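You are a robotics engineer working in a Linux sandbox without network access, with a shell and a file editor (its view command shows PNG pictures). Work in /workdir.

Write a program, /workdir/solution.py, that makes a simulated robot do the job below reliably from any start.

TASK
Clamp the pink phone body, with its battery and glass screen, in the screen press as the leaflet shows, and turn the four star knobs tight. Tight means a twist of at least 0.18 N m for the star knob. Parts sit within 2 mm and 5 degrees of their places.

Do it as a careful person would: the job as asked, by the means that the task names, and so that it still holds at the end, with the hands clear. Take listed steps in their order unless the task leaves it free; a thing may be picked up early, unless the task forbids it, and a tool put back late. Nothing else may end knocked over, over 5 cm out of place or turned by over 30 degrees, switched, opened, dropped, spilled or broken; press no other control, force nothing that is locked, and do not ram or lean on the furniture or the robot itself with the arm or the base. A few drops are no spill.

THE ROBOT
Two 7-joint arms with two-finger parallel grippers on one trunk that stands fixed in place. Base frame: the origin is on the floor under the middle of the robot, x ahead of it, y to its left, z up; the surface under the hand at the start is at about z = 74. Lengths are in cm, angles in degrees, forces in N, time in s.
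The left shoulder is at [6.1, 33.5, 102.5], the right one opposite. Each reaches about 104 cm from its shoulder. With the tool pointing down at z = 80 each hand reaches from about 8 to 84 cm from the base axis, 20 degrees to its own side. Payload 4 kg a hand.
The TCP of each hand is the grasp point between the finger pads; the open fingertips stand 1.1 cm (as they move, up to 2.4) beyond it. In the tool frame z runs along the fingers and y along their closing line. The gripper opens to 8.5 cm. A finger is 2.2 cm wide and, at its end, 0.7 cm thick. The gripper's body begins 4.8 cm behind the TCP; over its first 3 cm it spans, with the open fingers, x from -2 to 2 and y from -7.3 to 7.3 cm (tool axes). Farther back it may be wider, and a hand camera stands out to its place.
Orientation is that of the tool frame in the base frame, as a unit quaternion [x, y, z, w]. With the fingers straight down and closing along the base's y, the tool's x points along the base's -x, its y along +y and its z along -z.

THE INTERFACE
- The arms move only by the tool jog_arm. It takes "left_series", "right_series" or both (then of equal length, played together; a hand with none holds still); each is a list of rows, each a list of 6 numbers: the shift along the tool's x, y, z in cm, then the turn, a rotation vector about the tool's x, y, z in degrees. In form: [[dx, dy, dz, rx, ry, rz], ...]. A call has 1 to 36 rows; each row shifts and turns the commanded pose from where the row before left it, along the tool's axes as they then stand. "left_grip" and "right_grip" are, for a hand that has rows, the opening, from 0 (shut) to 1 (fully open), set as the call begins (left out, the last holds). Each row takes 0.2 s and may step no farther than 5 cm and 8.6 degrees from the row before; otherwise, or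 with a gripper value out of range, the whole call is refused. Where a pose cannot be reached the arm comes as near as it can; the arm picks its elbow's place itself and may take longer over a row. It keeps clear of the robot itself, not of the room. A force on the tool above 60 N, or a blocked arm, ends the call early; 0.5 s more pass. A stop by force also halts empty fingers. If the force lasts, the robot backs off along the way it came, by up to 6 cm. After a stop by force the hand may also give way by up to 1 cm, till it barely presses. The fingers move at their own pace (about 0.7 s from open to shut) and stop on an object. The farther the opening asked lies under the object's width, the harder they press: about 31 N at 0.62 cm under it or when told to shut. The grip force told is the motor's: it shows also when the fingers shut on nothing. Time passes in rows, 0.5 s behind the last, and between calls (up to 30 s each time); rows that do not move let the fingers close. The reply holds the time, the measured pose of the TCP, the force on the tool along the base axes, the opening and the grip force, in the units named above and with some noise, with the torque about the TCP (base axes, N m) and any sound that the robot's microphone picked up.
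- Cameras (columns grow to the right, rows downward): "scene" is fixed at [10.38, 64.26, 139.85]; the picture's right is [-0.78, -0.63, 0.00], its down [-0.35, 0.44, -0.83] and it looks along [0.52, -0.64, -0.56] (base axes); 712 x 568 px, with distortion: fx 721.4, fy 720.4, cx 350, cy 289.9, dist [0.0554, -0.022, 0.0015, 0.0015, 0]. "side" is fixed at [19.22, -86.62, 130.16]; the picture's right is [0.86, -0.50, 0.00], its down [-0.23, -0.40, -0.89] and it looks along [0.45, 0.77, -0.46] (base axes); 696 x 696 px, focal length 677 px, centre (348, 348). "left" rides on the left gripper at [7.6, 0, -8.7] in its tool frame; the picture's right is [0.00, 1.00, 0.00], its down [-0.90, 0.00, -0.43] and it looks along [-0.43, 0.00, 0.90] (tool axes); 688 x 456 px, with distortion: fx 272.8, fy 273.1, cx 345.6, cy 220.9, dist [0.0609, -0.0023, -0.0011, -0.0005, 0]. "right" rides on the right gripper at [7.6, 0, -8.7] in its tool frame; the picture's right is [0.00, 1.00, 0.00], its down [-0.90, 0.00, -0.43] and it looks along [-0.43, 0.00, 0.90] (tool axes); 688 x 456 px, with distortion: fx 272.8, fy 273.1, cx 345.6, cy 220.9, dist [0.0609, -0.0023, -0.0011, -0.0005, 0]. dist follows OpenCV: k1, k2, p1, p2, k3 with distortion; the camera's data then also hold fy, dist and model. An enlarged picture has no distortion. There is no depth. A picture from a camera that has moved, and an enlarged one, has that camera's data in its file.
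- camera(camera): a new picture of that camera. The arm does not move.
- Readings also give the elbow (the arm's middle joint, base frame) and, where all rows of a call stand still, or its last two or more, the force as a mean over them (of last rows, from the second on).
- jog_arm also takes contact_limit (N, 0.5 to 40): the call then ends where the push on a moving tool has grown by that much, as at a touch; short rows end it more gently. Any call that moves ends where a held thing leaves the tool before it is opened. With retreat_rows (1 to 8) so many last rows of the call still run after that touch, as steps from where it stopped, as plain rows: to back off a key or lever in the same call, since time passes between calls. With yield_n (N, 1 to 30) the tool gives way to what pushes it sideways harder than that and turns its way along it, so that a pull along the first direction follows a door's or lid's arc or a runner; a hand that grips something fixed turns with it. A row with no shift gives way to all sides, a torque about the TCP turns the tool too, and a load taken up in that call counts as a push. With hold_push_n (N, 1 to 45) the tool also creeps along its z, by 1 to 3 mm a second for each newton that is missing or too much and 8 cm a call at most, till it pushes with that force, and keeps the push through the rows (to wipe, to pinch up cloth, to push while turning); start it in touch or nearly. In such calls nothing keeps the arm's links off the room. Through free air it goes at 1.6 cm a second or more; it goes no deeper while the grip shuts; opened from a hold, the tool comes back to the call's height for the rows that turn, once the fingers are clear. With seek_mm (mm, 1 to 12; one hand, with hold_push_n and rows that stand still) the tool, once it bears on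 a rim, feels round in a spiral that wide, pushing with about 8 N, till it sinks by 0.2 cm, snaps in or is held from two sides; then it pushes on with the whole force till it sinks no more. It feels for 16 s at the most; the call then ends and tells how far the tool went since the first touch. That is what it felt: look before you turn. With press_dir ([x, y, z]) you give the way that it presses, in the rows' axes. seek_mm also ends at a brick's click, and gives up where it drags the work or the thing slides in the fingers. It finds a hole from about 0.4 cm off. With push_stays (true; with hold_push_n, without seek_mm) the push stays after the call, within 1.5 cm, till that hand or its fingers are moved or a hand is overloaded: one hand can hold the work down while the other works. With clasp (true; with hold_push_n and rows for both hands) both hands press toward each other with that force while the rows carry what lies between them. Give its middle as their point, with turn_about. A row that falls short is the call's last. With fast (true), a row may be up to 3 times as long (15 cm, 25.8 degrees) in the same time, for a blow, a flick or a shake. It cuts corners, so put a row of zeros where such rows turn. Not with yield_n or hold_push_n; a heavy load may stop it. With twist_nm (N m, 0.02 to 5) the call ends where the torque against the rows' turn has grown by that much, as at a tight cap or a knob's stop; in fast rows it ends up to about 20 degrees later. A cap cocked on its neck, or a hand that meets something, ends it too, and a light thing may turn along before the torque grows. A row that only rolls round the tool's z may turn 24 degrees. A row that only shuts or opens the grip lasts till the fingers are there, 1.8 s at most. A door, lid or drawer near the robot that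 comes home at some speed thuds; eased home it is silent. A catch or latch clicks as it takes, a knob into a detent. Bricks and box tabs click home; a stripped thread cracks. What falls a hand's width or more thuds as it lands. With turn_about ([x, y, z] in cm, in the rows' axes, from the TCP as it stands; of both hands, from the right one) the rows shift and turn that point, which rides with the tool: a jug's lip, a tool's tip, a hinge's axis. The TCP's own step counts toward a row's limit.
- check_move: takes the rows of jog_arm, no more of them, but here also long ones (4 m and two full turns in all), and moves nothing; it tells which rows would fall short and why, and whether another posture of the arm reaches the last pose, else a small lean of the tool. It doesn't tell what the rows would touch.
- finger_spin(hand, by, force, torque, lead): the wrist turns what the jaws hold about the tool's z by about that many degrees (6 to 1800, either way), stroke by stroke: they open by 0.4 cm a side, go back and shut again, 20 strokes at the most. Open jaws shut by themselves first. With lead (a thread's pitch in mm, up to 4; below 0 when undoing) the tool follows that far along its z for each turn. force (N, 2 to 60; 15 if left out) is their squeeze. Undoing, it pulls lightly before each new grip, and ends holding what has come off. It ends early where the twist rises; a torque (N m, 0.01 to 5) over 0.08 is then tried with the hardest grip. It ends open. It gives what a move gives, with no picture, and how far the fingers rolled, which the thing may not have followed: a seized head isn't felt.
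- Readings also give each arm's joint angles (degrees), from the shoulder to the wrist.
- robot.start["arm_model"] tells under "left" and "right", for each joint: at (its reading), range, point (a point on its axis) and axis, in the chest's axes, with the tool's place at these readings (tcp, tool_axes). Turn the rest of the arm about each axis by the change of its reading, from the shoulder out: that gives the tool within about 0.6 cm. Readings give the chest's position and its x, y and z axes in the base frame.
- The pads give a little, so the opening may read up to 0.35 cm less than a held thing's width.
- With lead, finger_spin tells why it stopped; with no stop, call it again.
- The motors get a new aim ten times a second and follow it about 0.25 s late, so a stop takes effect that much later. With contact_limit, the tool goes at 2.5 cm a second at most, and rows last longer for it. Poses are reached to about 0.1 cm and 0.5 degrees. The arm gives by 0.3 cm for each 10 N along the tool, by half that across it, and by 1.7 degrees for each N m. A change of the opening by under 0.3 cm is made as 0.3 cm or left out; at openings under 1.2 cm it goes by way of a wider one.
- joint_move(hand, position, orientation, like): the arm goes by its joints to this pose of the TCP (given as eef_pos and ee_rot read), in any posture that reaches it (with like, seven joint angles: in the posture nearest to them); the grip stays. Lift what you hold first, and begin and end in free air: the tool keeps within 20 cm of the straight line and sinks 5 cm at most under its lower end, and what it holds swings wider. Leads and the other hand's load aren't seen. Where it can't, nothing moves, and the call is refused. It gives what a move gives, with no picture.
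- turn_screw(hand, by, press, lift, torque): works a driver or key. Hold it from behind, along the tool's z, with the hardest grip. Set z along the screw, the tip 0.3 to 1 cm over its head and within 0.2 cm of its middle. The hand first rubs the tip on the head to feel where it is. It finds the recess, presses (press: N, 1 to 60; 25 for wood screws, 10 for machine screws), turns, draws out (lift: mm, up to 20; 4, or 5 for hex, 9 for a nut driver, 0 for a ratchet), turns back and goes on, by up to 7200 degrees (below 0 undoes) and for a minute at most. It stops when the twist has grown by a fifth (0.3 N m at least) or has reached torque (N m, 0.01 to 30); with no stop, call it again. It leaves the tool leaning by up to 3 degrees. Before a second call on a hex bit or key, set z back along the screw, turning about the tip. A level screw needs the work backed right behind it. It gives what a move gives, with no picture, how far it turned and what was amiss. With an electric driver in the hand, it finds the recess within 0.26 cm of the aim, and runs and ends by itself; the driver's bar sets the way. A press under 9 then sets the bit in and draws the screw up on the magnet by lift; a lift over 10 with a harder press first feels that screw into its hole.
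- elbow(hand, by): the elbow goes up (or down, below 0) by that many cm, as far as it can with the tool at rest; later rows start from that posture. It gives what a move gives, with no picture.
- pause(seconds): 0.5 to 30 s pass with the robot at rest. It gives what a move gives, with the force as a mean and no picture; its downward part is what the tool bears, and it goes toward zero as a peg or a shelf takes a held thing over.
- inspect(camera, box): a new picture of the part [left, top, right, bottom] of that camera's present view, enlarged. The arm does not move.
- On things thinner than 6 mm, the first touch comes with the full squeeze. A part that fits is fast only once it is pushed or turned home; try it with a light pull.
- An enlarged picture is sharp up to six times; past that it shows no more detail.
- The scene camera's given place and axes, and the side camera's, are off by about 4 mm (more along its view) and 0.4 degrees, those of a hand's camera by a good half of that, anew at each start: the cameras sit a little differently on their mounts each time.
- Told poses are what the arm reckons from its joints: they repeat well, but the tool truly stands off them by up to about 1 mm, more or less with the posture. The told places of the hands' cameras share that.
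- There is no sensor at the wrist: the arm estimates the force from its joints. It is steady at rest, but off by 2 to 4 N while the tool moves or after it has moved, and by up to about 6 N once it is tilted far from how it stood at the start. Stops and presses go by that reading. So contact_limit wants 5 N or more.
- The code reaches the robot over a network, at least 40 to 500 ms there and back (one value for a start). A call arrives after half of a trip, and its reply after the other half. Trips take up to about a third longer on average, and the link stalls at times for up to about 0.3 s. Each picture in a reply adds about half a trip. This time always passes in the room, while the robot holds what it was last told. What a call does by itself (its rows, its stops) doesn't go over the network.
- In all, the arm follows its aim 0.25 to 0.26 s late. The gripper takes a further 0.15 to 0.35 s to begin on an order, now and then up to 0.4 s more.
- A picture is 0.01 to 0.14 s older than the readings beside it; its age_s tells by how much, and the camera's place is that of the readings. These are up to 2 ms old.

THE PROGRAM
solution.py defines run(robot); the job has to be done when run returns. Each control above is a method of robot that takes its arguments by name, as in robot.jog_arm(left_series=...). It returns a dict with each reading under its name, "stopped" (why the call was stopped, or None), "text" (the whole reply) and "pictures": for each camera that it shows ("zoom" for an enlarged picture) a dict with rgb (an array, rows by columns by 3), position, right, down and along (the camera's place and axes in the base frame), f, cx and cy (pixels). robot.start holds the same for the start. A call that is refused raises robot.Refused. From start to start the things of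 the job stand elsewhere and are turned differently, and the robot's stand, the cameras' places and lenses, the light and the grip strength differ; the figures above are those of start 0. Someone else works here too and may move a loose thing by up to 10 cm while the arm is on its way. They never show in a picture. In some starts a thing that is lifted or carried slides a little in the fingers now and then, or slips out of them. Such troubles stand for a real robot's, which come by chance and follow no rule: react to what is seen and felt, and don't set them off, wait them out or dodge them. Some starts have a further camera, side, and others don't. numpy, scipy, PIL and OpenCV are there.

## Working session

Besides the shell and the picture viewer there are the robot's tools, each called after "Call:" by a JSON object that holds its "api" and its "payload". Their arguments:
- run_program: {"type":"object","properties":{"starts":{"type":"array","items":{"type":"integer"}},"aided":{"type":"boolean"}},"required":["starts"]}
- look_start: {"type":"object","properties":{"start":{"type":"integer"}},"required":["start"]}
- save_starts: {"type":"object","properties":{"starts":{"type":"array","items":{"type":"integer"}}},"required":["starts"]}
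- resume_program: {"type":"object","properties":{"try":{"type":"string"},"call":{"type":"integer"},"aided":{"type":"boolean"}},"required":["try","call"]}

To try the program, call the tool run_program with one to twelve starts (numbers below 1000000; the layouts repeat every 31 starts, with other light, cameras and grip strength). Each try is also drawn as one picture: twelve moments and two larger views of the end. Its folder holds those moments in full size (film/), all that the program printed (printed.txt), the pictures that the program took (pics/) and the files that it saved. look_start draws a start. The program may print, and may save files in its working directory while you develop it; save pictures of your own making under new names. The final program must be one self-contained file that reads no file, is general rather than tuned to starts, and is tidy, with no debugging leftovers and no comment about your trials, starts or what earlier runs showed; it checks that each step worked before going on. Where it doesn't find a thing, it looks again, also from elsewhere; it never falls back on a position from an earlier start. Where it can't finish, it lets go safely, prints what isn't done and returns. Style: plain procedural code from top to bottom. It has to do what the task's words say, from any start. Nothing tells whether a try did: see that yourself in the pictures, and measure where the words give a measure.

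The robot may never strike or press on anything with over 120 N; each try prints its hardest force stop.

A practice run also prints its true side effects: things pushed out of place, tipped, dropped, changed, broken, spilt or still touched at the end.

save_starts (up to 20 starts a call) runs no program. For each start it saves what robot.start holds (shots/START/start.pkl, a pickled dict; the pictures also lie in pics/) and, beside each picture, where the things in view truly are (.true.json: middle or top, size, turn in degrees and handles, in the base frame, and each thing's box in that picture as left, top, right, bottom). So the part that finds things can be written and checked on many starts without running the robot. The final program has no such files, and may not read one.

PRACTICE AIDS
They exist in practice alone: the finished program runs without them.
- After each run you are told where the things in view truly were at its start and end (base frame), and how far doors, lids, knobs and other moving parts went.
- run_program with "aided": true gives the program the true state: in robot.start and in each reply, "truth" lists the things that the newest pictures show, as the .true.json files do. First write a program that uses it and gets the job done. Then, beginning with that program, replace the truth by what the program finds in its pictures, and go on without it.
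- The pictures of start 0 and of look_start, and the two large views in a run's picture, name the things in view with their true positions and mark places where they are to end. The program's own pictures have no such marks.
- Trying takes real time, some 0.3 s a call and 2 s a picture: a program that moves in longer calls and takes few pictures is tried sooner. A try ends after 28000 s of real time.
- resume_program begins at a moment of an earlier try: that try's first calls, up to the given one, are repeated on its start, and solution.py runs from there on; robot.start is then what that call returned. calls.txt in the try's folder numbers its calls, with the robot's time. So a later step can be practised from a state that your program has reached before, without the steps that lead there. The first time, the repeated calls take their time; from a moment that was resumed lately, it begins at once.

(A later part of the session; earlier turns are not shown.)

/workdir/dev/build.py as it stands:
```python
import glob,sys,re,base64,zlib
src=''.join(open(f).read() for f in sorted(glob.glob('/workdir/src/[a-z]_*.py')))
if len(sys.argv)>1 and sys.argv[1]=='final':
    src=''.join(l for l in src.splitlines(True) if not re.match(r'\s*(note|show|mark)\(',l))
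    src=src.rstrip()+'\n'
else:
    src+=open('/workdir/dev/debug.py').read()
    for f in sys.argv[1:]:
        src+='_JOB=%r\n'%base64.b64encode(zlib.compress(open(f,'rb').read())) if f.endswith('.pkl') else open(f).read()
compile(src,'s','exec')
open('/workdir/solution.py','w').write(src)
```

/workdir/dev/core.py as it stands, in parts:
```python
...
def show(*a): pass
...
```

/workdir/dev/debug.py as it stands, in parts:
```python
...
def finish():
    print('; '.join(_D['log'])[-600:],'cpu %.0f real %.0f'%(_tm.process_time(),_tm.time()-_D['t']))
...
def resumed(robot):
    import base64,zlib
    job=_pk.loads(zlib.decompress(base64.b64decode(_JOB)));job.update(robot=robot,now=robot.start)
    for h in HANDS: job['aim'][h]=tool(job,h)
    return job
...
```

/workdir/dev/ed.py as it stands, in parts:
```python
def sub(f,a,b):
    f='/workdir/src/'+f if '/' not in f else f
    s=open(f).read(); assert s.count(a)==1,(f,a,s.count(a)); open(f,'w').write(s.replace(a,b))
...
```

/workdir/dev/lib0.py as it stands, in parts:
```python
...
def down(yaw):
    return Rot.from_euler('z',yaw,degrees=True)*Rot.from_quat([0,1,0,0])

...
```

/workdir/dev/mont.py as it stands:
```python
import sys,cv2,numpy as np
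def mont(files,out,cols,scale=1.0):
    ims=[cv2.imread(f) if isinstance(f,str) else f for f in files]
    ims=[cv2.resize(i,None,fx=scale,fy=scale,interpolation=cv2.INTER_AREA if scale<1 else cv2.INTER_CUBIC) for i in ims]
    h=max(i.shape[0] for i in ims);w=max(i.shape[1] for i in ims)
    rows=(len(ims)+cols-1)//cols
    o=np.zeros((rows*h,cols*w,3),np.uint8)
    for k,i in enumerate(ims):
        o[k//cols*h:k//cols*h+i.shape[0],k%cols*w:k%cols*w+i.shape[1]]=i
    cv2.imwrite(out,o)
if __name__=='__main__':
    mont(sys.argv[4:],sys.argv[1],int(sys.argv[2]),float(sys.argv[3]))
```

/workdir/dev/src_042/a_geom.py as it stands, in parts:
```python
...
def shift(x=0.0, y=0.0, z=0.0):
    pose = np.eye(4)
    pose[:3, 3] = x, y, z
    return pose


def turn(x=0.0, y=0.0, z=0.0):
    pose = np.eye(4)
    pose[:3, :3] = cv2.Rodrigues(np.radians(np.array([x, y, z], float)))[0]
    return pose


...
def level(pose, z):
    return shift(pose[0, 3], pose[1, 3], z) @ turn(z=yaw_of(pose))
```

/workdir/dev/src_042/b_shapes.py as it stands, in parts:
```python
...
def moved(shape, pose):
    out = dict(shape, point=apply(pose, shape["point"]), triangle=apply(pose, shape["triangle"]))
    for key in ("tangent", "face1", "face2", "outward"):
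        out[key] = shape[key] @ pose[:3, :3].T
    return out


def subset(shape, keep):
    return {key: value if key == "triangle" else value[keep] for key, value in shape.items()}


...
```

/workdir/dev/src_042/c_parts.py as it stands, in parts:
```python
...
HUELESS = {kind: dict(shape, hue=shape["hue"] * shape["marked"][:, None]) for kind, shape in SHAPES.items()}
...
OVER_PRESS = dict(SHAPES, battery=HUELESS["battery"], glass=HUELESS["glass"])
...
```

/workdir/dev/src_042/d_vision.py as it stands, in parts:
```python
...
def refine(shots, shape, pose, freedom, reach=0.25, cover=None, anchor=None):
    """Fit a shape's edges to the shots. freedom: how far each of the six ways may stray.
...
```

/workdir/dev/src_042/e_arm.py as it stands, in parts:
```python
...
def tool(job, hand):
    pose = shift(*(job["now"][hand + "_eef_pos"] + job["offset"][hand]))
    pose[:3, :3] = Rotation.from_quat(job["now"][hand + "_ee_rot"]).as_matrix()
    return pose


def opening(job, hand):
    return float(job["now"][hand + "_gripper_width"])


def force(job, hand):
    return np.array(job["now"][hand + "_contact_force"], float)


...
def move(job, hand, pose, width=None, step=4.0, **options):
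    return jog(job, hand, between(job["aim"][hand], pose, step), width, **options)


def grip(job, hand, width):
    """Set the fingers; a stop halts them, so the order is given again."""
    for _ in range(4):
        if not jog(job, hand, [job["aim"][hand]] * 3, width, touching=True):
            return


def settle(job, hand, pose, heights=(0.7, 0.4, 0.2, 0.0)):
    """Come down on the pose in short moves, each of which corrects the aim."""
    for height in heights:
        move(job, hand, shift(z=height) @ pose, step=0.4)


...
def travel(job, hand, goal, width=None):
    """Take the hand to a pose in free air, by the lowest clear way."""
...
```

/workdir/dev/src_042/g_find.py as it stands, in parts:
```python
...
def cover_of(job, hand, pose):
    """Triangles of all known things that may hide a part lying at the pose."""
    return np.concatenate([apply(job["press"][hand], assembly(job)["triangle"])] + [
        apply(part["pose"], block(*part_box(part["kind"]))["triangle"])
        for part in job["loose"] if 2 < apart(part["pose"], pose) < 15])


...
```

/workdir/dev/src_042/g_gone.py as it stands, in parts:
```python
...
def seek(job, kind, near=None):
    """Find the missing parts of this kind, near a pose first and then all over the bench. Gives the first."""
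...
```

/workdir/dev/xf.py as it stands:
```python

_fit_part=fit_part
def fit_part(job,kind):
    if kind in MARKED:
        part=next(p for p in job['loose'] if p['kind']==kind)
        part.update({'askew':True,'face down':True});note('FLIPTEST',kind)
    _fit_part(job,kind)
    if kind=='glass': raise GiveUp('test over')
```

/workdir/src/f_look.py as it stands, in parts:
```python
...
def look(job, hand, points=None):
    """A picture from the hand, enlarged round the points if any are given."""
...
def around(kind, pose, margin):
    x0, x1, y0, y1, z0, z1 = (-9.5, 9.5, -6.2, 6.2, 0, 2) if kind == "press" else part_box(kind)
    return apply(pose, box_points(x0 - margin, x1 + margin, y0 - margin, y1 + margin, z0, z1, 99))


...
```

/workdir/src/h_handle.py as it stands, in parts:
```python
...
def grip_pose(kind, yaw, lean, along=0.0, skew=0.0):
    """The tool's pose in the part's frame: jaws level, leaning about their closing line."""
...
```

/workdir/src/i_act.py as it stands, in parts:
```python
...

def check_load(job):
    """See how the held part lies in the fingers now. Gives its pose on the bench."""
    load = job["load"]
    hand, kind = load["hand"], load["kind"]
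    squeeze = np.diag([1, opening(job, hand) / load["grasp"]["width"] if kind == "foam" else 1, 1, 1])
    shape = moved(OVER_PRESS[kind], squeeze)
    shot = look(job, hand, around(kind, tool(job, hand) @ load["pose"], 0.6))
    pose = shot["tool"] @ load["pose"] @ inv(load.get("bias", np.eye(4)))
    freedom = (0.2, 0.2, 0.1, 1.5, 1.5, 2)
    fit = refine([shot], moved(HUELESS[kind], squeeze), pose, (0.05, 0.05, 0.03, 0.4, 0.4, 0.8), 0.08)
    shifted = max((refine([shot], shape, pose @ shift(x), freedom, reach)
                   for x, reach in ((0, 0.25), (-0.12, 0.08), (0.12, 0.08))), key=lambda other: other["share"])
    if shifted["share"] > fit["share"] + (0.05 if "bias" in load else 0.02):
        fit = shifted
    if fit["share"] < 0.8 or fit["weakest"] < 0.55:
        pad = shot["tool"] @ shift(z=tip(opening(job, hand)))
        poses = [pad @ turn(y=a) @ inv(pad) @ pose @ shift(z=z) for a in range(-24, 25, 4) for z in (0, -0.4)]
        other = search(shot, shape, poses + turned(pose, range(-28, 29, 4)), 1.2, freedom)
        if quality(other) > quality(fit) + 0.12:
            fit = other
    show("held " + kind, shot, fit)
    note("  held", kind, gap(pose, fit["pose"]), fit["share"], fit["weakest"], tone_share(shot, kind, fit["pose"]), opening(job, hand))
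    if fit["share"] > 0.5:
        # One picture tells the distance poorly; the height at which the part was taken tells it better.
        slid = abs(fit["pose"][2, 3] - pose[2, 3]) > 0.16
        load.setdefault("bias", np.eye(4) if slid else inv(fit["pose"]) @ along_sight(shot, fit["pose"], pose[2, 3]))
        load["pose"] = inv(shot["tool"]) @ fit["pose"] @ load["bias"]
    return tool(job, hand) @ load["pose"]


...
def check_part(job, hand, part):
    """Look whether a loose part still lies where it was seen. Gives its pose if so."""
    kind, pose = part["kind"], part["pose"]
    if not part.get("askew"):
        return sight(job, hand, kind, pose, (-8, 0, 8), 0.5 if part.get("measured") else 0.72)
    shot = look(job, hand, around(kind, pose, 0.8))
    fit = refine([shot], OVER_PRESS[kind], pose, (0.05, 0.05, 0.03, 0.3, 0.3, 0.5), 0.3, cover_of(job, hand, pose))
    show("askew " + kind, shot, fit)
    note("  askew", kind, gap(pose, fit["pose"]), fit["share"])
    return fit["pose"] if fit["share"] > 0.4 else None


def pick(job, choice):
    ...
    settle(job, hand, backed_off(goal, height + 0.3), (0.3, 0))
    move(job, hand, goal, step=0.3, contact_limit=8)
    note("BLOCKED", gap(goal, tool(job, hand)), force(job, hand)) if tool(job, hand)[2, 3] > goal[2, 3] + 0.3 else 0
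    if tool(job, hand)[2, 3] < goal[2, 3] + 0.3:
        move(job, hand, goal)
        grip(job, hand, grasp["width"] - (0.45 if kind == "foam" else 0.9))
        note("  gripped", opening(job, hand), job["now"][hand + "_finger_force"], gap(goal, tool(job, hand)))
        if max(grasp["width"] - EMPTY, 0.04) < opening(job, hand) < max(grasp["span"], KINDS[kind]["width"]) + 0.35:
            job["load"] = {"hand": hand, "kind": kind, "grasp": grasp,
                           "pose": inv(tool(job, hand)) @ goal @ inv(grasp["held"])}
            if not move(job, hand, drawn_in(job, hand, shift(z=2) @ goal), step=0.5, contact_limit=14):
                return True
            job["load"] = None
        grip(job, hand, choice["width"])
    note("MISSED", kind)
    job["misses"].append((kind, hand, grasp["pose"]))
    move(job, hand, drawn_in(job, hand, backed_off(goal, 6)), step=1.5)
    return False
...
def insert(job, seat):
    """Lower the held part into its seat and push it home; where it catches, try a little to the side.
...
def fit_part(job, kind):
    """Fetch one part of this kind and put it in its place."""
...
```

Call:
{"api": "resume_program", "payload": {"try": "042_start143", "call": 247}}

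```text
start 143: the program ran to its end; ended at 426 s after 72 calls; force stops 0; side effects: none; picture: runs/047_start143/film.png
truly, at the start (base frame, cm): corner guide middle [78.8, -36.7, 75.2], turned 163.0 degrees; corner guide middle [51.7, -45.3, 75.2], turned 118.0 degrees; corner guide middle [59.1, -19.6, 75.2], turned 94.0 degrees; corner guide middle [74.3, -12.2, 75.2], turned 32.0 degrees; pink phone body middle [42.3, 8.0, 75.3], turned 30.0 degrees; slim battery middle [46.8, 0.2, 75.2], turned 30.0 degrees; glass screen middle [63.4, 26.4, 75.1], turned -10.0 degrees; foam pad middle [61.8, 17.5, 75.3], turned -10.0 degrees; pressure plate middle [61.7, -33.7, 74.5], turned -5.0 degrees; cross bar middle [47.4, -31.4, 74.5], turned -155.0 degrees; cross bar middle [44.7, -15.1, 74.5], turned 99.0 degrees; star knob middle [73.2, -26.3, 75.0], turned 164.0 degrees; star knob middle [66.8, -41.5, 75.0], turned -74.0 degrees; star knob middle [61.2, -25.5, 75.0], turned 72.0 degrees; star knob middle [67.6, -18.6, 75.0], turned 104.0 degrees; parts rest middle [44.6, 4.1, 74.5], turned -60.0 degrees
truly, at the end (base frame, cm): 
{'centre': (42, -6)} {'left': array([42.1 , 44.95, 98.49]), 'right': array([ 39.69, -15.55,  89.17])}
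right {'kind': 'battery', 'pose': array([[ 0.5 ,  0.86,  0.  , 40.51],
       [-0.86,  0.5 ,  0.  , -7.  ],
       [ 0.  ,  0.  ,  1.  , 73.94],
       [ 0.  ,  0.  ,  0.  ,  1.  ]]), 'askew': np.True_, 'face down': np.True_, 'measured': True} [   2.42    0.     -2.35   73.21    0.   -164.44]
0 0 5.0 [(0.4, 0.43, -1.1), (0.2, 0.18, 0.7), (0.0, -0.0, 0.7), (-0.2, -0.09, 2.8), (-0.4, -0.1, 7.1), (-0.6, -0.11, 11.3)]
20 0 4.96 [(0.4, 0.41, 0.9), (0.2, 0.18, 0.7), (0.0, -0.02, 1.8), (-0.2, -0.07, 3.3), (-0.4, -0.11, 9.0), (-0.6, -0.11, 13.4)]
30 0 4.96 [(0.4, 0.4, 1.9), (0.2, 0.25, 1.4), (0.0, -0.0, 1.5), (-0.2, -0.06, 2.4), (-0.4, -0.07, 8.3), (-0.6, -0.08, 13.3)]
40 0 4.96 [(0.4, 0.38, 0.9), (0.2, 0.25, 0.5), (0.0, -0.01, 0.6), (-0.2, -0.04, 3.8), (-0.4, -0.05, 6.9), (-0.6, -0.05, 11.7)]
48 180 4.96 [(0.4, 0.41, 1.5), (0.2, 0.22, 0.4), (0.0, 0.02, 1.1), (-0.2, 0.01, 5.4), (-0.4, 0.01, 9.5), (-0.6, -0.0, 13.8)]
 cpu 11 real 68
```

```bash
cd /workdir && cat > dev/xg.py <<'E'

def run(robot):
    job=resumed(robot)
    job['loose']=[p for p in job['loose'] if p['kind']!='battery']
    pose=shift(40.51,-7,73.94)@turn(z=-60);hand='right'
    part={'kind':'battery','pose':pose,'askew':True,'face down':True,'measured':True};job['loose'].append(part)
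    for lean,dz,sq in ((30,0,.9),(40,0,.9),(48,.1,.9),(48,0,.9),(54,0,.9),(48,.1,.3),(54,.1,.3)):
        yaw=180
        goal=part['pose']@shift(z=dz-.12)@grip_pose('battery',yaw,lean,1.5)
        travel(job,hand,shift(z=4)@goal,8.5)
        part['pose']=level(check_part(job,hand,part),73.94)
        goal=part['pose']@shift(z=dz-.12)@grip_pose('battery',yaw,lean,1.5)
        grip(job,hand,5.4)
        settle(job,hand,shift(z=.7)@goal);move(job,hand,goal,touching=True)
        grip(job,hand,4-sq)
        out=[opening(job,hand),job['now'][hand+'_finger_force'],force(job,hand)[2],tool(job,hand)[2,3]-goal[2,3]]
        st=move(job,hand,shift(z=1)@goal,step=.3)
        out+=[opening(job,hand),job['now'][hand+'_finger_force']]
        sh=look(job,hand,around('battery',shift(z=1)@part['pose'],.6));show('g',sh)
        print(lean,dz,sq,np.array(out),st)
        move(job,hand,shift(z=.1)@goal,step=.3,touching=True);grip(job,hand,5.4)
        move(job,hand,shift(z=4)@goal)
    finish()
E
python dev/build.py runs/043_start143/job_0232.pkl dev/xg.py
```

```text
(no output)
```

Call:
{"api": "resume_program", "payload": {"try": "042_start143", "call": 247}}

```text
start 143: the program crashed; ended at 346 s after 2 calls; force stops 0; side effects: none; picture: runs/048_start143/film.png
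truly, at the start (base frame, cm): corner guide middle [78.8, -36.7, 75.2], turned 163.0 degrees; corner guide middle [51.7, -45.3, 75.2], turned 118.0 degrees; corner guide middle [59.1, -19.6, 75.2], turned 94.0 degrees; corner guide middle [74.3, -12.2, 75.2], turned 32.0 degrees; pink phone body middle [42.3, 8.0, 75.3], turned 30.0 degrees; slim battery middle [46.8, 0.2, 75.2], turned 30.0 degrees; glass screen middle [63.4, 26.4, 75.1], turned -10.0 degrees; foam pad middle [61.8, 17.5, 75.3], turned -10.0 degrees; pressure plate middle [61.7, -33.7, 74.5], turned -5.0 degrees; cross bar middle [47.4, -31.4, 74.5], turned -155.0 degrees; cross bar middle [44.7, -15.1, 74.5], turned 99.0 degrees; star knob middle [73.2, -26.3, 75.0], turned 164.0 degrees; star knob middle [66.8, -41.5, 75.0], turned -74.0 degrees; star knob middle [61.2, -25.5, 75.0], turned 72.0 degrees; star knob middle [67.6, -18.6, 75.0], turned 104.0 degrees; parts rest middle [44.6, 4.1, 74.5], turned -60.0 degrees
truly, at the end (base frame, cm): 
Traceback (most recent call last):
  File "solution.py", line 2336, in run
    part['pose']=level(check_part(job,hand,part),73.94)
                 ~~~~~^^^^^^^^^^^^^^^^^^^^^^^^^^^^^^^^^
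  File "solution.py", line 98, in level
    return shift(pose[0, 3], pose[1, 3], z) @ turn(z=yaw_of(pose))
                 ~~~~^^^^^^
TypeError: 'NoneType' object is not subscriptable
```

```bash
cd /workdir && cat runs/048_start143/log.txt; cat src/b_shapes.py | sed -n 1,102p; cat src/g_find.py
```

```text
[2 345s]   askew battery [ 0.06 -0.    0.04 -0.    0.01  0.25] 0.4
# ---------------------------------------------------------------- shapes
# A shape holds points along its edges, for matching with pictures, and
# triangles, for telling which of those points are hidden. An edge's hue is the
# way in which the colour changes from its outside to its inside (zero: any).

ANY, DARK, LIGHT = (0, 0, 0), (-1, -1, -1), (1, 1, 1)
ORANGE, RED, PINK = (1, 0, -2), (1, -1, -1), (1, -1.5, 0)
GREEN, BLUE = (-1, 1, -0.2), (-2, 0, 1)


def ring(outline, z):
    return np.c_[outline, np.full(len(outline), float(z))]


def oblong(hx, hy, radius=0.0, x=0.0, y=0.0):
    points = []
    for k, (sx, sy) in enumerate(((1, 1), (-1, 1), (-1, -1), (1, -1))):
        for a in np.radians(90 * k + np.linspace(0, 90, 5 if radius > 0.3 else 3 if radius else 1)):
            points.append([x + sx * (hx - radius) + radius * np.cos(a),
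                           y + sy * (hy - radius) + radius * np.sin(a)])
    return np.array(points)


def circle(radius, x=0.0, y=0.0, count=16, lobe=0.0):
    a = np.linspace(0, 2 * np.pi, count, endpoint=False)
    r = radius + lobe * np.cos(6 * a)
    return np.c_[x + r * np.cos(a), y + r * np.sin(a)]


def edges(starts, ends, face1, face2, hue, marked, outward=None, spacing=0.25):
    lengths = norm(ends - starts)
    counts = np.ceil(lengths / spacing).astype(int)
    i = np.repeat(np.arange(len(starts)), counts)
    along = np.concatenate([(np.arange(n) + 0.5) / max(n, 1) for n in counts])[:, None]
    outward = unit(face1 + face2) if outward is None else outward
    return {"point": starts[i] + along * (ends - starts)[i], "tangent": unit(ends - starts)[i],
            "face1": face1[i], "face2": face2[i], "outward": outward[i],
            "length": lengths[i] / counts[i], "marked": np.full(len(i), marked),
            "hue": np.tile(unit(np.array(hue, float)), (len(i), 1)),
            "triangle": np.zeros((0, 3, 3))}


def join(*shapes):
    return {key: np.concatenate([s[key] for s in shapes]) for key in shapes[0]}


def moved(shape, pose):
    out = dict(shape, point=apply(pose, shape["point"]), triangle=apply(pose, shape["triangle"]))
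    for key in ("tangent", "face1", "face2", "outward"):
        out[key] = shape[key] @ pose[:3, :3].T
    return out


def subset(shape, keep):
    return {key: value if key == "triangle" else value[keep] for key, value in shape.items()}


def solid(levels, hue, creased=False, spacing=0.25):
    """A body through (outline, z) levels; creased: its top rim shows from all sides."""
    rings = [ring(outline, z) for outline, z in levels]
    after = [np.roll(r, -1, 0) for r in rings]
    up = np.tile([0.0, 0.0, 1.0], (len(rings[0]), 1))
    sides = [unit(np.cross(after[k] - rings[k], rings[k + 1] - rings[k]))
             for k in range(len(rings) - 1)]
    faces = [-up] + sides + [up]
    pieces, triangles = [], []
    for k, r in enumerate(rings):
        top = k == len(rings) - 1
        pieces.append(edges(r, after[k], faces[k], faces[k + 1], hue, creased and top, None, spacing))
        if not top:
            pieces.append(edges(r, rings[k + 1], sides[k], np.roll(sides[k], 1, 0), hue, False,
                                None, spacing))
            triangles += [np.stack([r, after[k], after[k + 1]], 1),
                          np.stack([r, after[k + 1], rings[k + 1]], 1)]
    for r, way in ((rings[0], -1), (rings[-1], 1)):
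        triangles.append(np.stack([np.tile(r[0], (len(r) - 2, 1)), r[1:-1], r[2:]][::way], 1))
    return dict(join(*pieces), triangle=np.concatenate(triangles))


def patch(outline, z, hue, spacing=0.25):
    """The border of a hole or a print on a face that looks upward."""
    r = ring(outline, z)
    after = np.roll(r, -1, 0)
    up = np.tile([0.0, 0.0, 1.0], (len(r), 1))
    return edges(r, after, up, up, hue, True, unit(np.cross(after - r, up)), spacing)


def underside(outline, hue):
    """The same on the foot of a part."""
    return moved(patch(outline[::-1] * (1, -1), 0, hue), turn(x=180))


def block(x0, x1, y0, y1, z0, z1):
    outline = oblong((x1 - x0) / 2, abs(y1 - y0) / 2, 0, (x0 + x1) / 2, (y0 + y1) / 2)
    return solid([(outline, z0), (outline, z1)], ANY, spacing=0.8)


def ell(inset):
    a, b = 1.3 - inset, 0.3 + inset
    return np.array([[a, a], [-a, a], [-a, b], [b, b], [b, -a], [a, -a]])


# ---------------------------------------------------------------- finding things

RAILS = {"body": 2.3, "battery": 2.3, "glass": 3.5, "foam": 3.5}
LYING = (1, 1, 0.012, 0.05, 0.05, 10)
SURVEY = ((-22, 3), (-12, -16), (22, -8), (25, 14), (-2, 10), (36, -18), (8, -18), (-26, -14))


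def spot_press(job):
    """Take a first fix on the press from all cameras; its y is to point away from the robot."""
    shots = [make_shot(call(job, "camera", camera="scene")["pictures"]["scene"])]
    fits = []
    for shot in shots + [look(job, hand) for hand in HANDS]:
        for _, pose in proposals(shot, "press", np.array([60.0, 0.0, BENCH]), 45)[:3]:
            pose = pose if pose[0, 1] > 0 else pose @ turn(z=180)
            fit = search(shot, SHAPES["press"], turned(pose, (-2, 0, 2)), 1.0, LYING, step=0.25)
            if fit["share"] > 0.45 and tone_share(shot, "press", fit["pose"]) > 0.6:
                fits.append((fit["share"] * fit["length"] / norm(gap(shot["pose"], pose)[:3]), fit["pose"]))
    return max(fits, key=lambda fit: fit[0])[1] if fits else None


def find_press(job):
    """Find the press and measure it with each hand; their readings are then offset so that both agree."""
    for _ in range(3):
        pose = spot_press(job)
        if pose is not None:
            job["site"], job["press"] = pose, dict.fromkeys(HANDS, pose)
            if all(calibrate(job, hand) for hand in HANDS) and norm(gap(*job["press"].values())[:3]) < 1:
                break
        note("NOPRESS")
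        for hand in HANDS:
            park(job, hand)
    else:
        raise GiveUp("the press was not found")
    middle = np.mean([pose[:3, 3] for pose in job["press"].values()], 0)
    for hand in HANDS:
        job["offset"][hand] = middle - job["press"][hand][:3, 3]
        for poses in (job["press"], job["aim"]):
            poses[hand] = shift(*job["offset"][hand]) @ poses[hand]
    job["site"] = level(job["press"]["left"], middle[2])


def find_leaflet(job):
    start = job["press"]["left"] @ shift(y=19)
    fits = [search(shot, LEAFLET, turned(start, (-3, 0, 3)), 12, (1, 1, 0.01, 0.01, 0.01, 2), step=0.4)
            for shot in job.pop("views")]
    best = max(fits, key=lambda fit: fit["share"] ** 2 * fit["length"])
    note("leaflet", gap(job["press"]["left"], best["pose"]), best["share"], best["length"])
    if best["share"] > 0.45 and best["length"] > 40:
        job["leaflet"] = best["pose"]


def assembly(job, kinds=tuple(KINDS), but=None):
    return join(SHAPES["press"], *[moved(SHAPES[kind], seat) for kind, seat in job["placed"]
                                   if kind in kinds and seat is not but])


def cover_of(job, hand, pose):
    """Triangles of all known things that may hide a part lying at the pose."""
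    return np.concatenate([apply(job["press"][hand], assembly(job)["triangle"])] + [
        apply(part["pose"], block(*part_box(part["kind"]))["triangle"])
        for part in job["loose"] if 2 < apart(part["pose"], pose) < 15])


def supports(job, hand, kind):
    """The heights at which a part of this kind may lie."""
    return job["press"][hand][2, 3] + np.array([RACK_TOP, 0.0] if kind in RAILS else [0.0])


def along_sight(shot, pose, z):
    """The pose at that height which the shot shows at the same place."""
    ray = pose[:3, 3] - shot["pose"][:3, 3]
    return shift(*(ray * (z - pose[2, 3]) / ray[2])) @ pose


def foot_shows(shot, pose):
    """Whether there is brass where an upright knob would have its dark top."""
    pixels = project(shot, apply(pose, ring(circle(0.5), KINDS["knob"]["size"][2])))[0]
    return likeness(sample(shot["rgb"], pixels[None]), BRASS).mean() > 0.3


def sight(job, hand, kind, pose, angles, least):
    """Look closely for a part that lies level near the pose. Gives its pose if that share of its edges shows."""
    shot, cover = look(job, hand, around(kind, pose, 1.4)), cover_of(job, hand, pose)
    fit = max((search(shot, SHAPES[kind], turned(along_sight(shot, pose, z), angles), 0.9, LYING, cover)
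               for z in supports(job, hand, kind)),
              key=lambda fit: quality(fit) - 0.12 * abs(fit["pose"][2, 3] - pose[2, 3]))
    show("sight " + kind, shot, fit)
    note("  sight", kind, fit["pose"][:3, 3], gap(pose, fit["pose"]), fit["share"], fit["weakest"], fit["length"], tone_share(shot, kind, fit["pose"], cover))
    there = (fit["share"] > least and fit["weakest"] > (0.1 if kind == "knob" else 0.3)
             and fit["length"] > 1.5 * sum(KINDS[kind]["size"][:2])
             and tone_share(shot, kind, fit["pose"], cover) > 0.45
             and not (kind == "knob" and foot_shows(shot, fit["pose"])))
    return level(fit["pose"], fit["pose"][2, 3]) if there else None


def rack_under(kind, pose):
    """Boxes round the rails and ties of the rack on which a part lies."""
    x = RAILS[kind]
    return [obstacle(half, *b) for half in turned(pose, (0, 180))
            for b in ((x - 0.3, x + 0.3, -4.5, 4.5, -2, -0.15), (-x, x, 3.2, 3.9, -2, -0.4))]


def missing(job, kind):
    known = [k for k, _ in job["placed"]] + [part["kind"] for part in job["loose"]]
    return len(SEATS[kind]) - known.count(kind)


def scan(job, hand, point):
    """Look round the point for the parts whose places are not known."""
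    shot = look(job, hand)
    show("scan", shot)
    for kind in ("body", "foam", "plate", "guide", "glass", "battery", "knob", "bar"):
        angles = {"guide": range(0, 360, 12), "knob": range(0, 60, 10)}.get(kind) or [
            a + b for a in (-3, 0, 3) for b in range(0, KINDS[kind]["period"], 180)]
        for z in supports(job, hand, kind):
            for _, pose in proposals(shot, kind, np.r_[point[:2], z], 28) if missing(job, kind) else []:
                middle = pose[None, :3, 3] + (0, 0, 0.2)
                if not missing(job, kind) or pose[0, 3] < BENCH_FRONT or distances(middle, obstacles(job, hand)) < 0.1:
                    continue
                cover = cover_of(job, hand, pose)
                fit = search(shot, SHAPES[kind], turned(pose, angles), 1.5, LYING, cover, 0.2)
                unhidden = visible(shot, SHAPES[kind], fit["pose"])["length"].sum()
                if (fit["share"] < 0.45 or fit["length"] < 0.6 * unhidden
                        or tone_share(shot, kind, fit["pose"], cover) < 0.4):
                    continue
                pose = sight(job, hand, kind, fit["pose"], angles, 0.55)
                if pose is None:
                    job["glimpses"].append((kind, fit["pose"]))
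                elif distances(pose[None, :3, 3] + (0, 0, 0.2), obstacles(job, hand)) > 0.25:
                    job["loose"].append({"kind": kind, "pose": pose})
                    if kind in RAILS:
                        job["racks"].setdefault(kind, rack_under(kind, level(pose, supports(job, hand, kind)[0])))


def survey(job, kinds, near=None):
    """Look over the bench from place to place till all parts of these kinds are found."""
    points = [] if near is None else [np.r_[near[:2, 3], BENCH]]
    for offset, rolls in ((0, None), (5, (-90, 90, -60, 60))):
        points += [apply(job["site"], (x + offset, y - offset, 0)) for x, y in SURVEY]
        while points and any(missing(job, kind) for kind in kinds):
            point = points.pop(0)
            hand = "left" if point[1] > 0 else "right"
            pose = view_pose(job, hand, point, 36, rolls)
            if pose is not None:
                take_turn(job, hand)
                travel(job, hand, pose, FULL_WIDTH)
                scan(job, hand, point)
```

```bash
cd /workdir && python - <<'E'
import sys;sys.path.insert(0,'dev')
from ed import *
sub('i_act.py','''def check_load(job):''','''def showing(shapes, part):
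    """What shows of a part from above: no markings, if it lies face down."""
    shape = shapes[part["kind"]]
    return subset(shape, ~shape["marked"]) if part.get("face down") else shape


def check_load(job):''')
sub('i_act.py','shape = moved(OVER_PRESS[kind], squeeze)','shape = moved(showing(OVER_PRESS, load), squeeze)')
sub('i_act.py','moved(HUELESS[kind], squeeze)','moved(showing(HUELESS, load), squeeze)')
sub('i_act.py','''    shot = look(job, hand, around(kind, pose, 0.8))
    fit = refine([shot], OVER_PRESS[kind], pose, (0.05, 0.05, 0.03, 0.3, 0.3, 0.5), 0.3, cover_of(job, hand, pose))
''','''    shot, cover = look(job, hand, around(kind, pose, 0.8)), cover_of(job, hand, pose)
    fit = refine([shot], showing(OVER_PRESS, part), pose, (0.05, 0.05, 0.03, 0.3, 0.3, 0.5), 0.3, cover)
''')
sub('i_act.py','''job["load"] = {"hand": hand, "kind": kind, "grasp": grasp,
''','''job["load"] = {"hand": hand, "kind": kind, "grasp": grasp, "face down": part.get("face down"),
''')
E
python dev/build.py runs/043_start143/job_0232.pkl dev/xg.py
```

```text
(no output)
```

Call:
{"api": "resume_program", "payload": {"try": "042_start143", "call": 247}}

```text
start 143: the program ran to its end; ended at 455 s after 98 calls; force stops 0; side effects: none; picture: runs/049_start143/film.png
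truly, at the start (base frame, cm): corner guide middle [78.8, -36.7, 75.2], turned 163.0 degrees; corner guide middle [51.7, -45.3, 75.2], turned 118.0 degrees; corner guide middle [59.1, -19.6, 75.2], turned 94.0 degrees; corner guide middle [74.3, -12.2, 75.2], turned 32.0 degrees; pink phone body middle [42.3, 8.0, 75.3], turned 30.0 degrees; slim battery middle [46.8, 0.2, 75.2], turned 30.0 degrees; glass screen middle [63.4, 26.4, 75.1], turned -10.0 degrees; foam pad middle [61.8, 17.5, 75.3], turned -10.0 degrees; pressure plate middle [61.7, -33.7, 74.5], turned -5.0 degrees; cross bar middle [47.4, -31.4, 74.5], turned -155.0 degrees; cross bar middle [44.7, -15.1, 74.5], turned 99.0 degrees; star knob middle [73.2, -26.3, 75.0], turned 164.0 degrees; star knob middle [66.8, -41.5, 75.0], turned -74.0 degrees; star knob middle [61.2, -25.5, 75.0], turned 72.0 degrees; star knob middle [67.6, -18.6, 75.0], turned 104.0 degrees; parts rest middle [44.6, 4.1, 74.5], turned -60.0 degrees
truly, at the end (base frame, cm): corner guide middle [63.2, -11.0, 76.6], turned -90.0 degrees; corner guide middle [57.9, -11.0, 76.6], turned -180.0 degrees; corner guide middle [57.9, 1.0, 76.6], turned 90.0 degrees; corner guide middle [63.2, 1.0, 76.6], turned 0.0 degrees; pink phone body middle [60.6, -5.0, 76.0], turned -90.0 degrees; slim battery middle [40.4, -7.2, 74.2], turned -57.0 degrees; glass screen middle [63.4, 26.4, 75.1], turned -10.0 degrees; foam pad middle [61.8, 17.5, 75.3], turned -10.0 degrees; pressure plate middle [61.7, -33.7, 74.5], turned -5.0 degrees; cross bar middle [47.4, -31.4, 74.5], turned -155.0 degrees; cross bar middle [44.7, -15.1, 74.5], turned 99.0 degrees; star knob middle [73.2, -26.3, 75.0], turned 164.0 degrees; star knob middle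 [66.8, -41.5, 75.0], turned -74.0 degrees; star knob middle [61.2, -25.5, 75.0], turned 72.0 degrees; star knob middle [67.6, -18.6, 75.0], turned 104.0 degrees; parts rest middle [44.6, 4.1, 74.5], turned -60.0 degrees
30 0 0.9 [ 4.01 21.1   4.3   0.08  4.01 21.  ] None
40 0 0.9 [ 4.01 20.9   3.8   0.09  4.01 20.4 ] None
48 0.1 0.9 [ 4.01 20.6   2.7  -0.    4.01 20.9 ] None
48 0 0.9 [ 4.01 20.8   2.    0.08  4.01 20.3 ] None
54 0 0.9 [ 4.01 20.9   4.2   0.12  4.01 20.9 ] None
48 0.1 0.3 [ 4.01 17.5   0.3   0.04  4.01 17.1 ] None
54 0.1 0.3 [ 4.01 17.4   0.7  -0.01  4.01 17.6 ] None
 cpu 1 real 85
```

```bash
cd /workdir && cat > dev/xg.py <<'E'

def run(robot):
    job=resumed(robot)
    job['loose']=[p for p in job['loose'] if p['kind']!='battery']
    seek(job,'battery',shift(42,-7,73.94))
    try: fit_part(job,'battery')
    except GiveUp as e: print(e)
    finish()
E
python dev/build.py runs/043_start143/job_0232.pkl dev/xg.py
```

```text
(no output)
```

Call:
{"api": "resume_program", "payload": {"try": "042_start143", "call": 247}}

```text
start 143: the program ran to its end; ended at 470 s after 80 calls; force stops 0; side effects: none; picture: runs/050_start143/film.png
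truly, at the start (base frame, cm): corner guide middle [78.8, -36.7, 75.2], turned 163.0 degrees; corner guide middle [51.7, -45.3, 75.2], turned 118.0 degrees; corner guide middle [59.1, -19.6, 75.2], turned 94.0 degrees; corner guide middle [74.3, -12.2, 75.2], turned 32.0 degrees; pink phone body middle [42.3, 8.0, 75.3], turned 30.0 degrees; slim battery middle [46.8, 0.2, 75.2], turned 30.0 degrees; glass screen middle [63.4, 26.4, 75.1], turned -10.0 degrees; foam pad middle [61.8, 17.5, 75.3], turned -10.0 degrees; pressure plate middle [61.7, -33.7, 74.5], turned -5.0 degrees; cross bar middle [47.4, -31.4, 74.5], turned -155.0 degrees; cross bar middle [44.7, -15.1, 74.5], turned 99.0 degrees; star knob middle [73.2, -26.3, 75.0], turned 164.0 degrees; star knob middle [66.8, -41.5, 75.0], turned -74.0 degrees; star knob middle [61.2, -25.5, 75.0], turned 72.0 degrees; star knob middle [67.6, -18.6, 75.0], turned 104.0 degrees; parts rest middle [44.6, 4.1, 74.5], turned -60.0 degrees
truly, at the end (base frame, cm): corner guide middle [63.2, -11.0, 76.6], turned -90.0 degrees; corner guide middle [57.9, -11.0, 76.6], turned -180.0 degrees; corner guide middle [57.9, 1.0, 76.6], turned 90.0 degrees; corner guide middle [63.2, 1.0, 76.6], turned 0.0 degrees; pink phone body middle [60.6, -5.0, 75.9], turned -90.0 degrees; slim battery middle [60.6, -3.8, 76.1], turned -90.0 degrees; glass screen middle [63.4, 26.4, 75.1], turned -10.0 degrees; foam pad middle [61.8, 17.5, 75.3], turned -10.0 degrees; pressure plate middle [61.7, -33.7, 74.5], turned -5.0 degrees; cross bar middle [47.4, -31.4, 74.5], turned -155.0 degrees; cross bar middle [44.7, -15.1, 74.5], turned 99.0 degrees; star knob middle [73.2, -26.3, 75.0], turned 164.0 degrees; star knob middle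 [66.8, -41.5, 75.0], turned -74.0 degrees; star knob middle [61.2, -25.5, 75.0], turned 72.0 degrees; star knob middle [67.6, -18.6, 75.0], turned 104.0 degrees; press base middle [60.5, -5.0, 76.9], turned -90.0 degrees
[22 378s] ASIDE battery [ 52.46 -23.05  77.52] 104 0.0 cpu 24 real 138
```

```bash
cd /workdir && dev/lg 050_start143 0 80 | cut -c1-170; python dev/mont.py view/m.png 4 0.5 runs/050_start143/dbg_00[12345]*{askew,held,fallen0,sight}*.jpg runs/050_start143/dbg_*placed*
```

```text
[12] fallen battery [40.51 -7.01 74.42] 180 -60 0.74 0.83 0.7 [0 0 0 0.2 0 -180.]
[12] PLAN battery right [2.42 0 -2.35 73.21 0 -164.44] 5.4 [40.51 -7.01 73.94] 0 []
[14] askew battery [0.06 0.01 0.04 0 -0.14 0.] 0.99
[20] gripped 4.01 20.4 [0.06 -0.02 -0.04 0.06 0.25 0.25]
[22] held battery [0 0.03 0.03 0.01 -0.17 -0.05] 1.0 0.99 1.0 4.01
[22] ASIDE battery [52.46 -23.05 77.52] 104 0.0
[24] held battery [-0.01 0 0.01 0.01 -0.03 -0.] 0.97 0.96 1.0 4.01
[40] fallen battery [51.9 -20.04 74.01] 1 -80 0.89 0.85 0.85 [0 0 0 0.4 0.8 -0.1]
[40] PLAN battery left [0 0 -2.41 0 0 -180.] 5.4 [51.9 -20.04 73.94] 0 ['seat']
[43] sight battery [51.94 -20.02 73.95] [-0.01 0.04 0.01 0 0.02 0.01] 0.94 0.91 46.09 0.65
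[49] gripped 4.01 20.8 [-0.01 0 0.02 0.09 -0.07 0.05]
[51] held battery [0.03 0 -0.01 0.16 -0.04 0.03] 0.91 0.9 0.56 4.01
[53] held battery [0 0 0 0.08 0.14 -0.02] 0.83 0.81 0.51 4.01
[54] press [-0.06 0.07 0 0 -0.01 0.02] 0.85 0.58 35.66
[58] hover [0.02 0 0.59 0.15 0.16 0.01] [0.3 -2.1 -0.3]
[59] entered [0.06 0.01 0.32 0.31 -0.17 -0.07] 0.4 [-0.6 -1.7 4.9]
[62] press [-0.03 0.12 0 0.02 0.07 0.06] 0.76 0.48 59.32
[63] PLACED battery [0.04 -0.02 0.23 0.44 -0.44 0.06] 0.93 0.93 0.56
[67] <jog_arm> stopped in row 14 force
[67] tamped 15 -0.03
[71] <jog_arm> stopped in row 14 force
[71] tamped 15 -0.03
[75] <jog_arm> stopped in row 14 force
[75] tamped 15 -0.03
[78] press [-0.03 0.11 0 0.02 0.07 -0.02] 0.8 0.57 56.82
[79] PLACED battery [0.03 0.01 -0.09 0.56 0.02 0.18] 0.93 0.93 0.6
[80] press [0 0.02 0 -0.09 0.18 0.02] 0.73 0.72 134.81
[80] phone shift [0.09 0.03]
```

View /workdir/view/m.png

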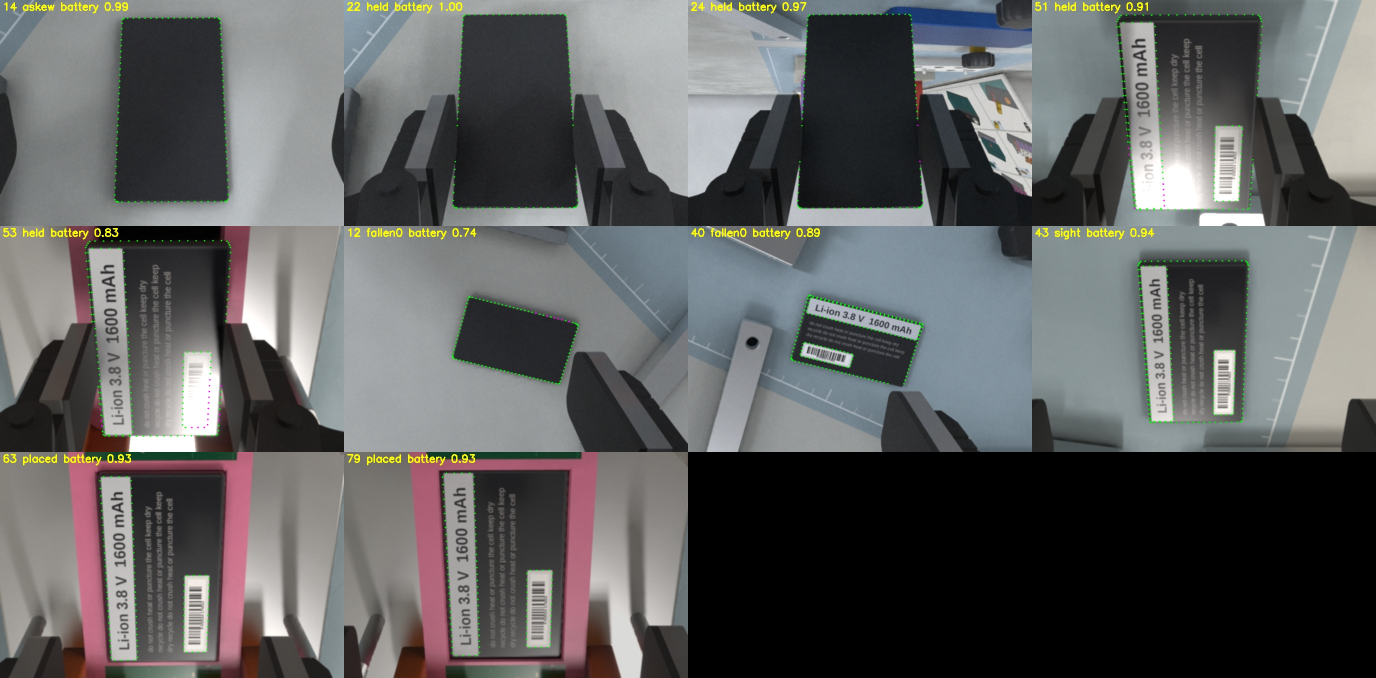

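Call:
{"api": "resume_program", "payload": {"try": "042_start143", "call": 272}}

```text
start 143: the program ran to its end; ended at 486 s after 64 calls; force stops 0; side effects: none; picture: runs/051_start143/film.png
truly, at the start (base frame, cm): corner guide middle [78.8, -36.7, 75.2], turned 163.0 degrees; corner guide middle [51.7, -45.3, 75.2], turned 118.0 degrees; corner guide middle [59.1, -19.6, 75.2], turned 94.0 degrees; corner guide middle [74.3, -12.2, 75.2], turned 32.0 degrees; pink phone body middle [42.3, 8.0, 75.3], turned 30.0 degrees; slim battery middle [46.8, 0.2, 75.2], turned 30.0 degrees; glass screen middle [63.4, 26.4, 75.1], turned -10.0 degrees; foam pad middle [61.8, 17.5, 75.3], turned -10.0 degrees; pressure plate middle [61.7, -33.7, 74.5], turned -5.0 degrees; cross bar middle [47.4, -31.4, 74.5], turned -155.0 degrees; cross bar middle [44.7, -15.1, 74.5], turned 99.0 degrees; star knob middle [73.2, -26.3, 75.0], turned 164.0 degrees; star knob middle [66.8, -41.5, 75.0], turned -74.0 degrees; star knob middle [61.2, -25.5, 75.0], turned 72.0 degrees; star knob middle [67.6, -18.6, 75.0], turned 104.0 degrees; parts rest middle [44.6, 4.1, 74.5], turned -60.0 degrees
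truly, at the end (base frame, cm): corner guide middle [63.2, -11.0, 76.6], turned -90.0 degrees; corner guide middle [57.8, -11.0, 76.6], turned 180.0 degrees; corner guide middle [57.8, 1.0, 76.6], turned 90.0 degrees; corner guide middle [63.2, 1.0, 76.6], turned 0.0 degrees; pink phone body middle [60.5, -5.1, 75.9], turned -90.0 degrees; slim battery middle [60.5, -3.9, 76.1], turned -90.0 degrees; glass screen middle [63.4, 26.4, 75.1], turned -10.0 degrees; foam pad middle [61.8, 17.5, 75.3], turned -10.0 degrees; pressure plate middle [61.7, -33.7, 74.5], turned -5.0 degrees; cross bar middle [47.4, -31.4, 74.5], turned -155.0 degrees; cross bar middle [44.7, -15.1, 74.5], turned 100.0 degrees; star knob middle [73.2, -26.3, 75.0], turned 164.0 degrees; star knob middle [66.8, -41.5, 75.0], turned -74.0 degrees; star knob middle [61.2, -25.5, 75.0], turned 72.0 degrees; star knob middle [67.6, -18.6, 75.0], turned 104.0 degrees; press base middle [60.5, -5.0, 76.9], turned -90.0 degrees
 cpu 12 real 169
```

```bash
cd /workdir && dev/lg 051_start143 0 400 | grep -v "tamped\|jog_arm\|press \[" | cut -c1-150
```

```text
[12] fallen battery [51.61 -18.47 74.] 1 -81 0.86 0.83 0.79 [0 0 0 0.6 0.3 -0.2]
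[12] PLAN battery left [0 0 -2.41 0 0 -180.] 5.4 [51.61 -18.47 73.94] 0 ['seat']
[15] sight battery [51.64 -18.46 73.94] [0 0.03 0.01 0 0.01 0.06] 0.9 0.76 46.09 0.67
[21] gripped 4.01 21.0 [0.01 0.01 0 0.07 0.09 0.04]
[23] held battery [0.01 -0.01 0 0.07 -0.04 -0.07] 0.92 0.91 0.55 4.01
[25] held battery [0 0 0 0.08 0.14 0.04] 0.83 0.81 0.51 4.01
[30] hover [0.06 -0.03 0.61 0.06 0.01 0.19] [0.9 1.8 -0.6]
[31] entered [0.07 -0.03 0.32 0.38 0.01 0.19] 0.4 [-0.7 2.1 0.]
[35] PLACED battery [0.06 -0.04 0.26 0.37 -0.5 0.33] 0.94 0.94 0.62
[63] PLACED battery [0.04 0.04 -0.08 0.58 0.06 0.15] 0.93 0.93 0.53
[64] phone shift [-0.03 -0.04]
```

```bash
cd /workdir && cp -r src dev/src_051 && python dev/build.py dev/xf.py
```

```text
(no output)
```

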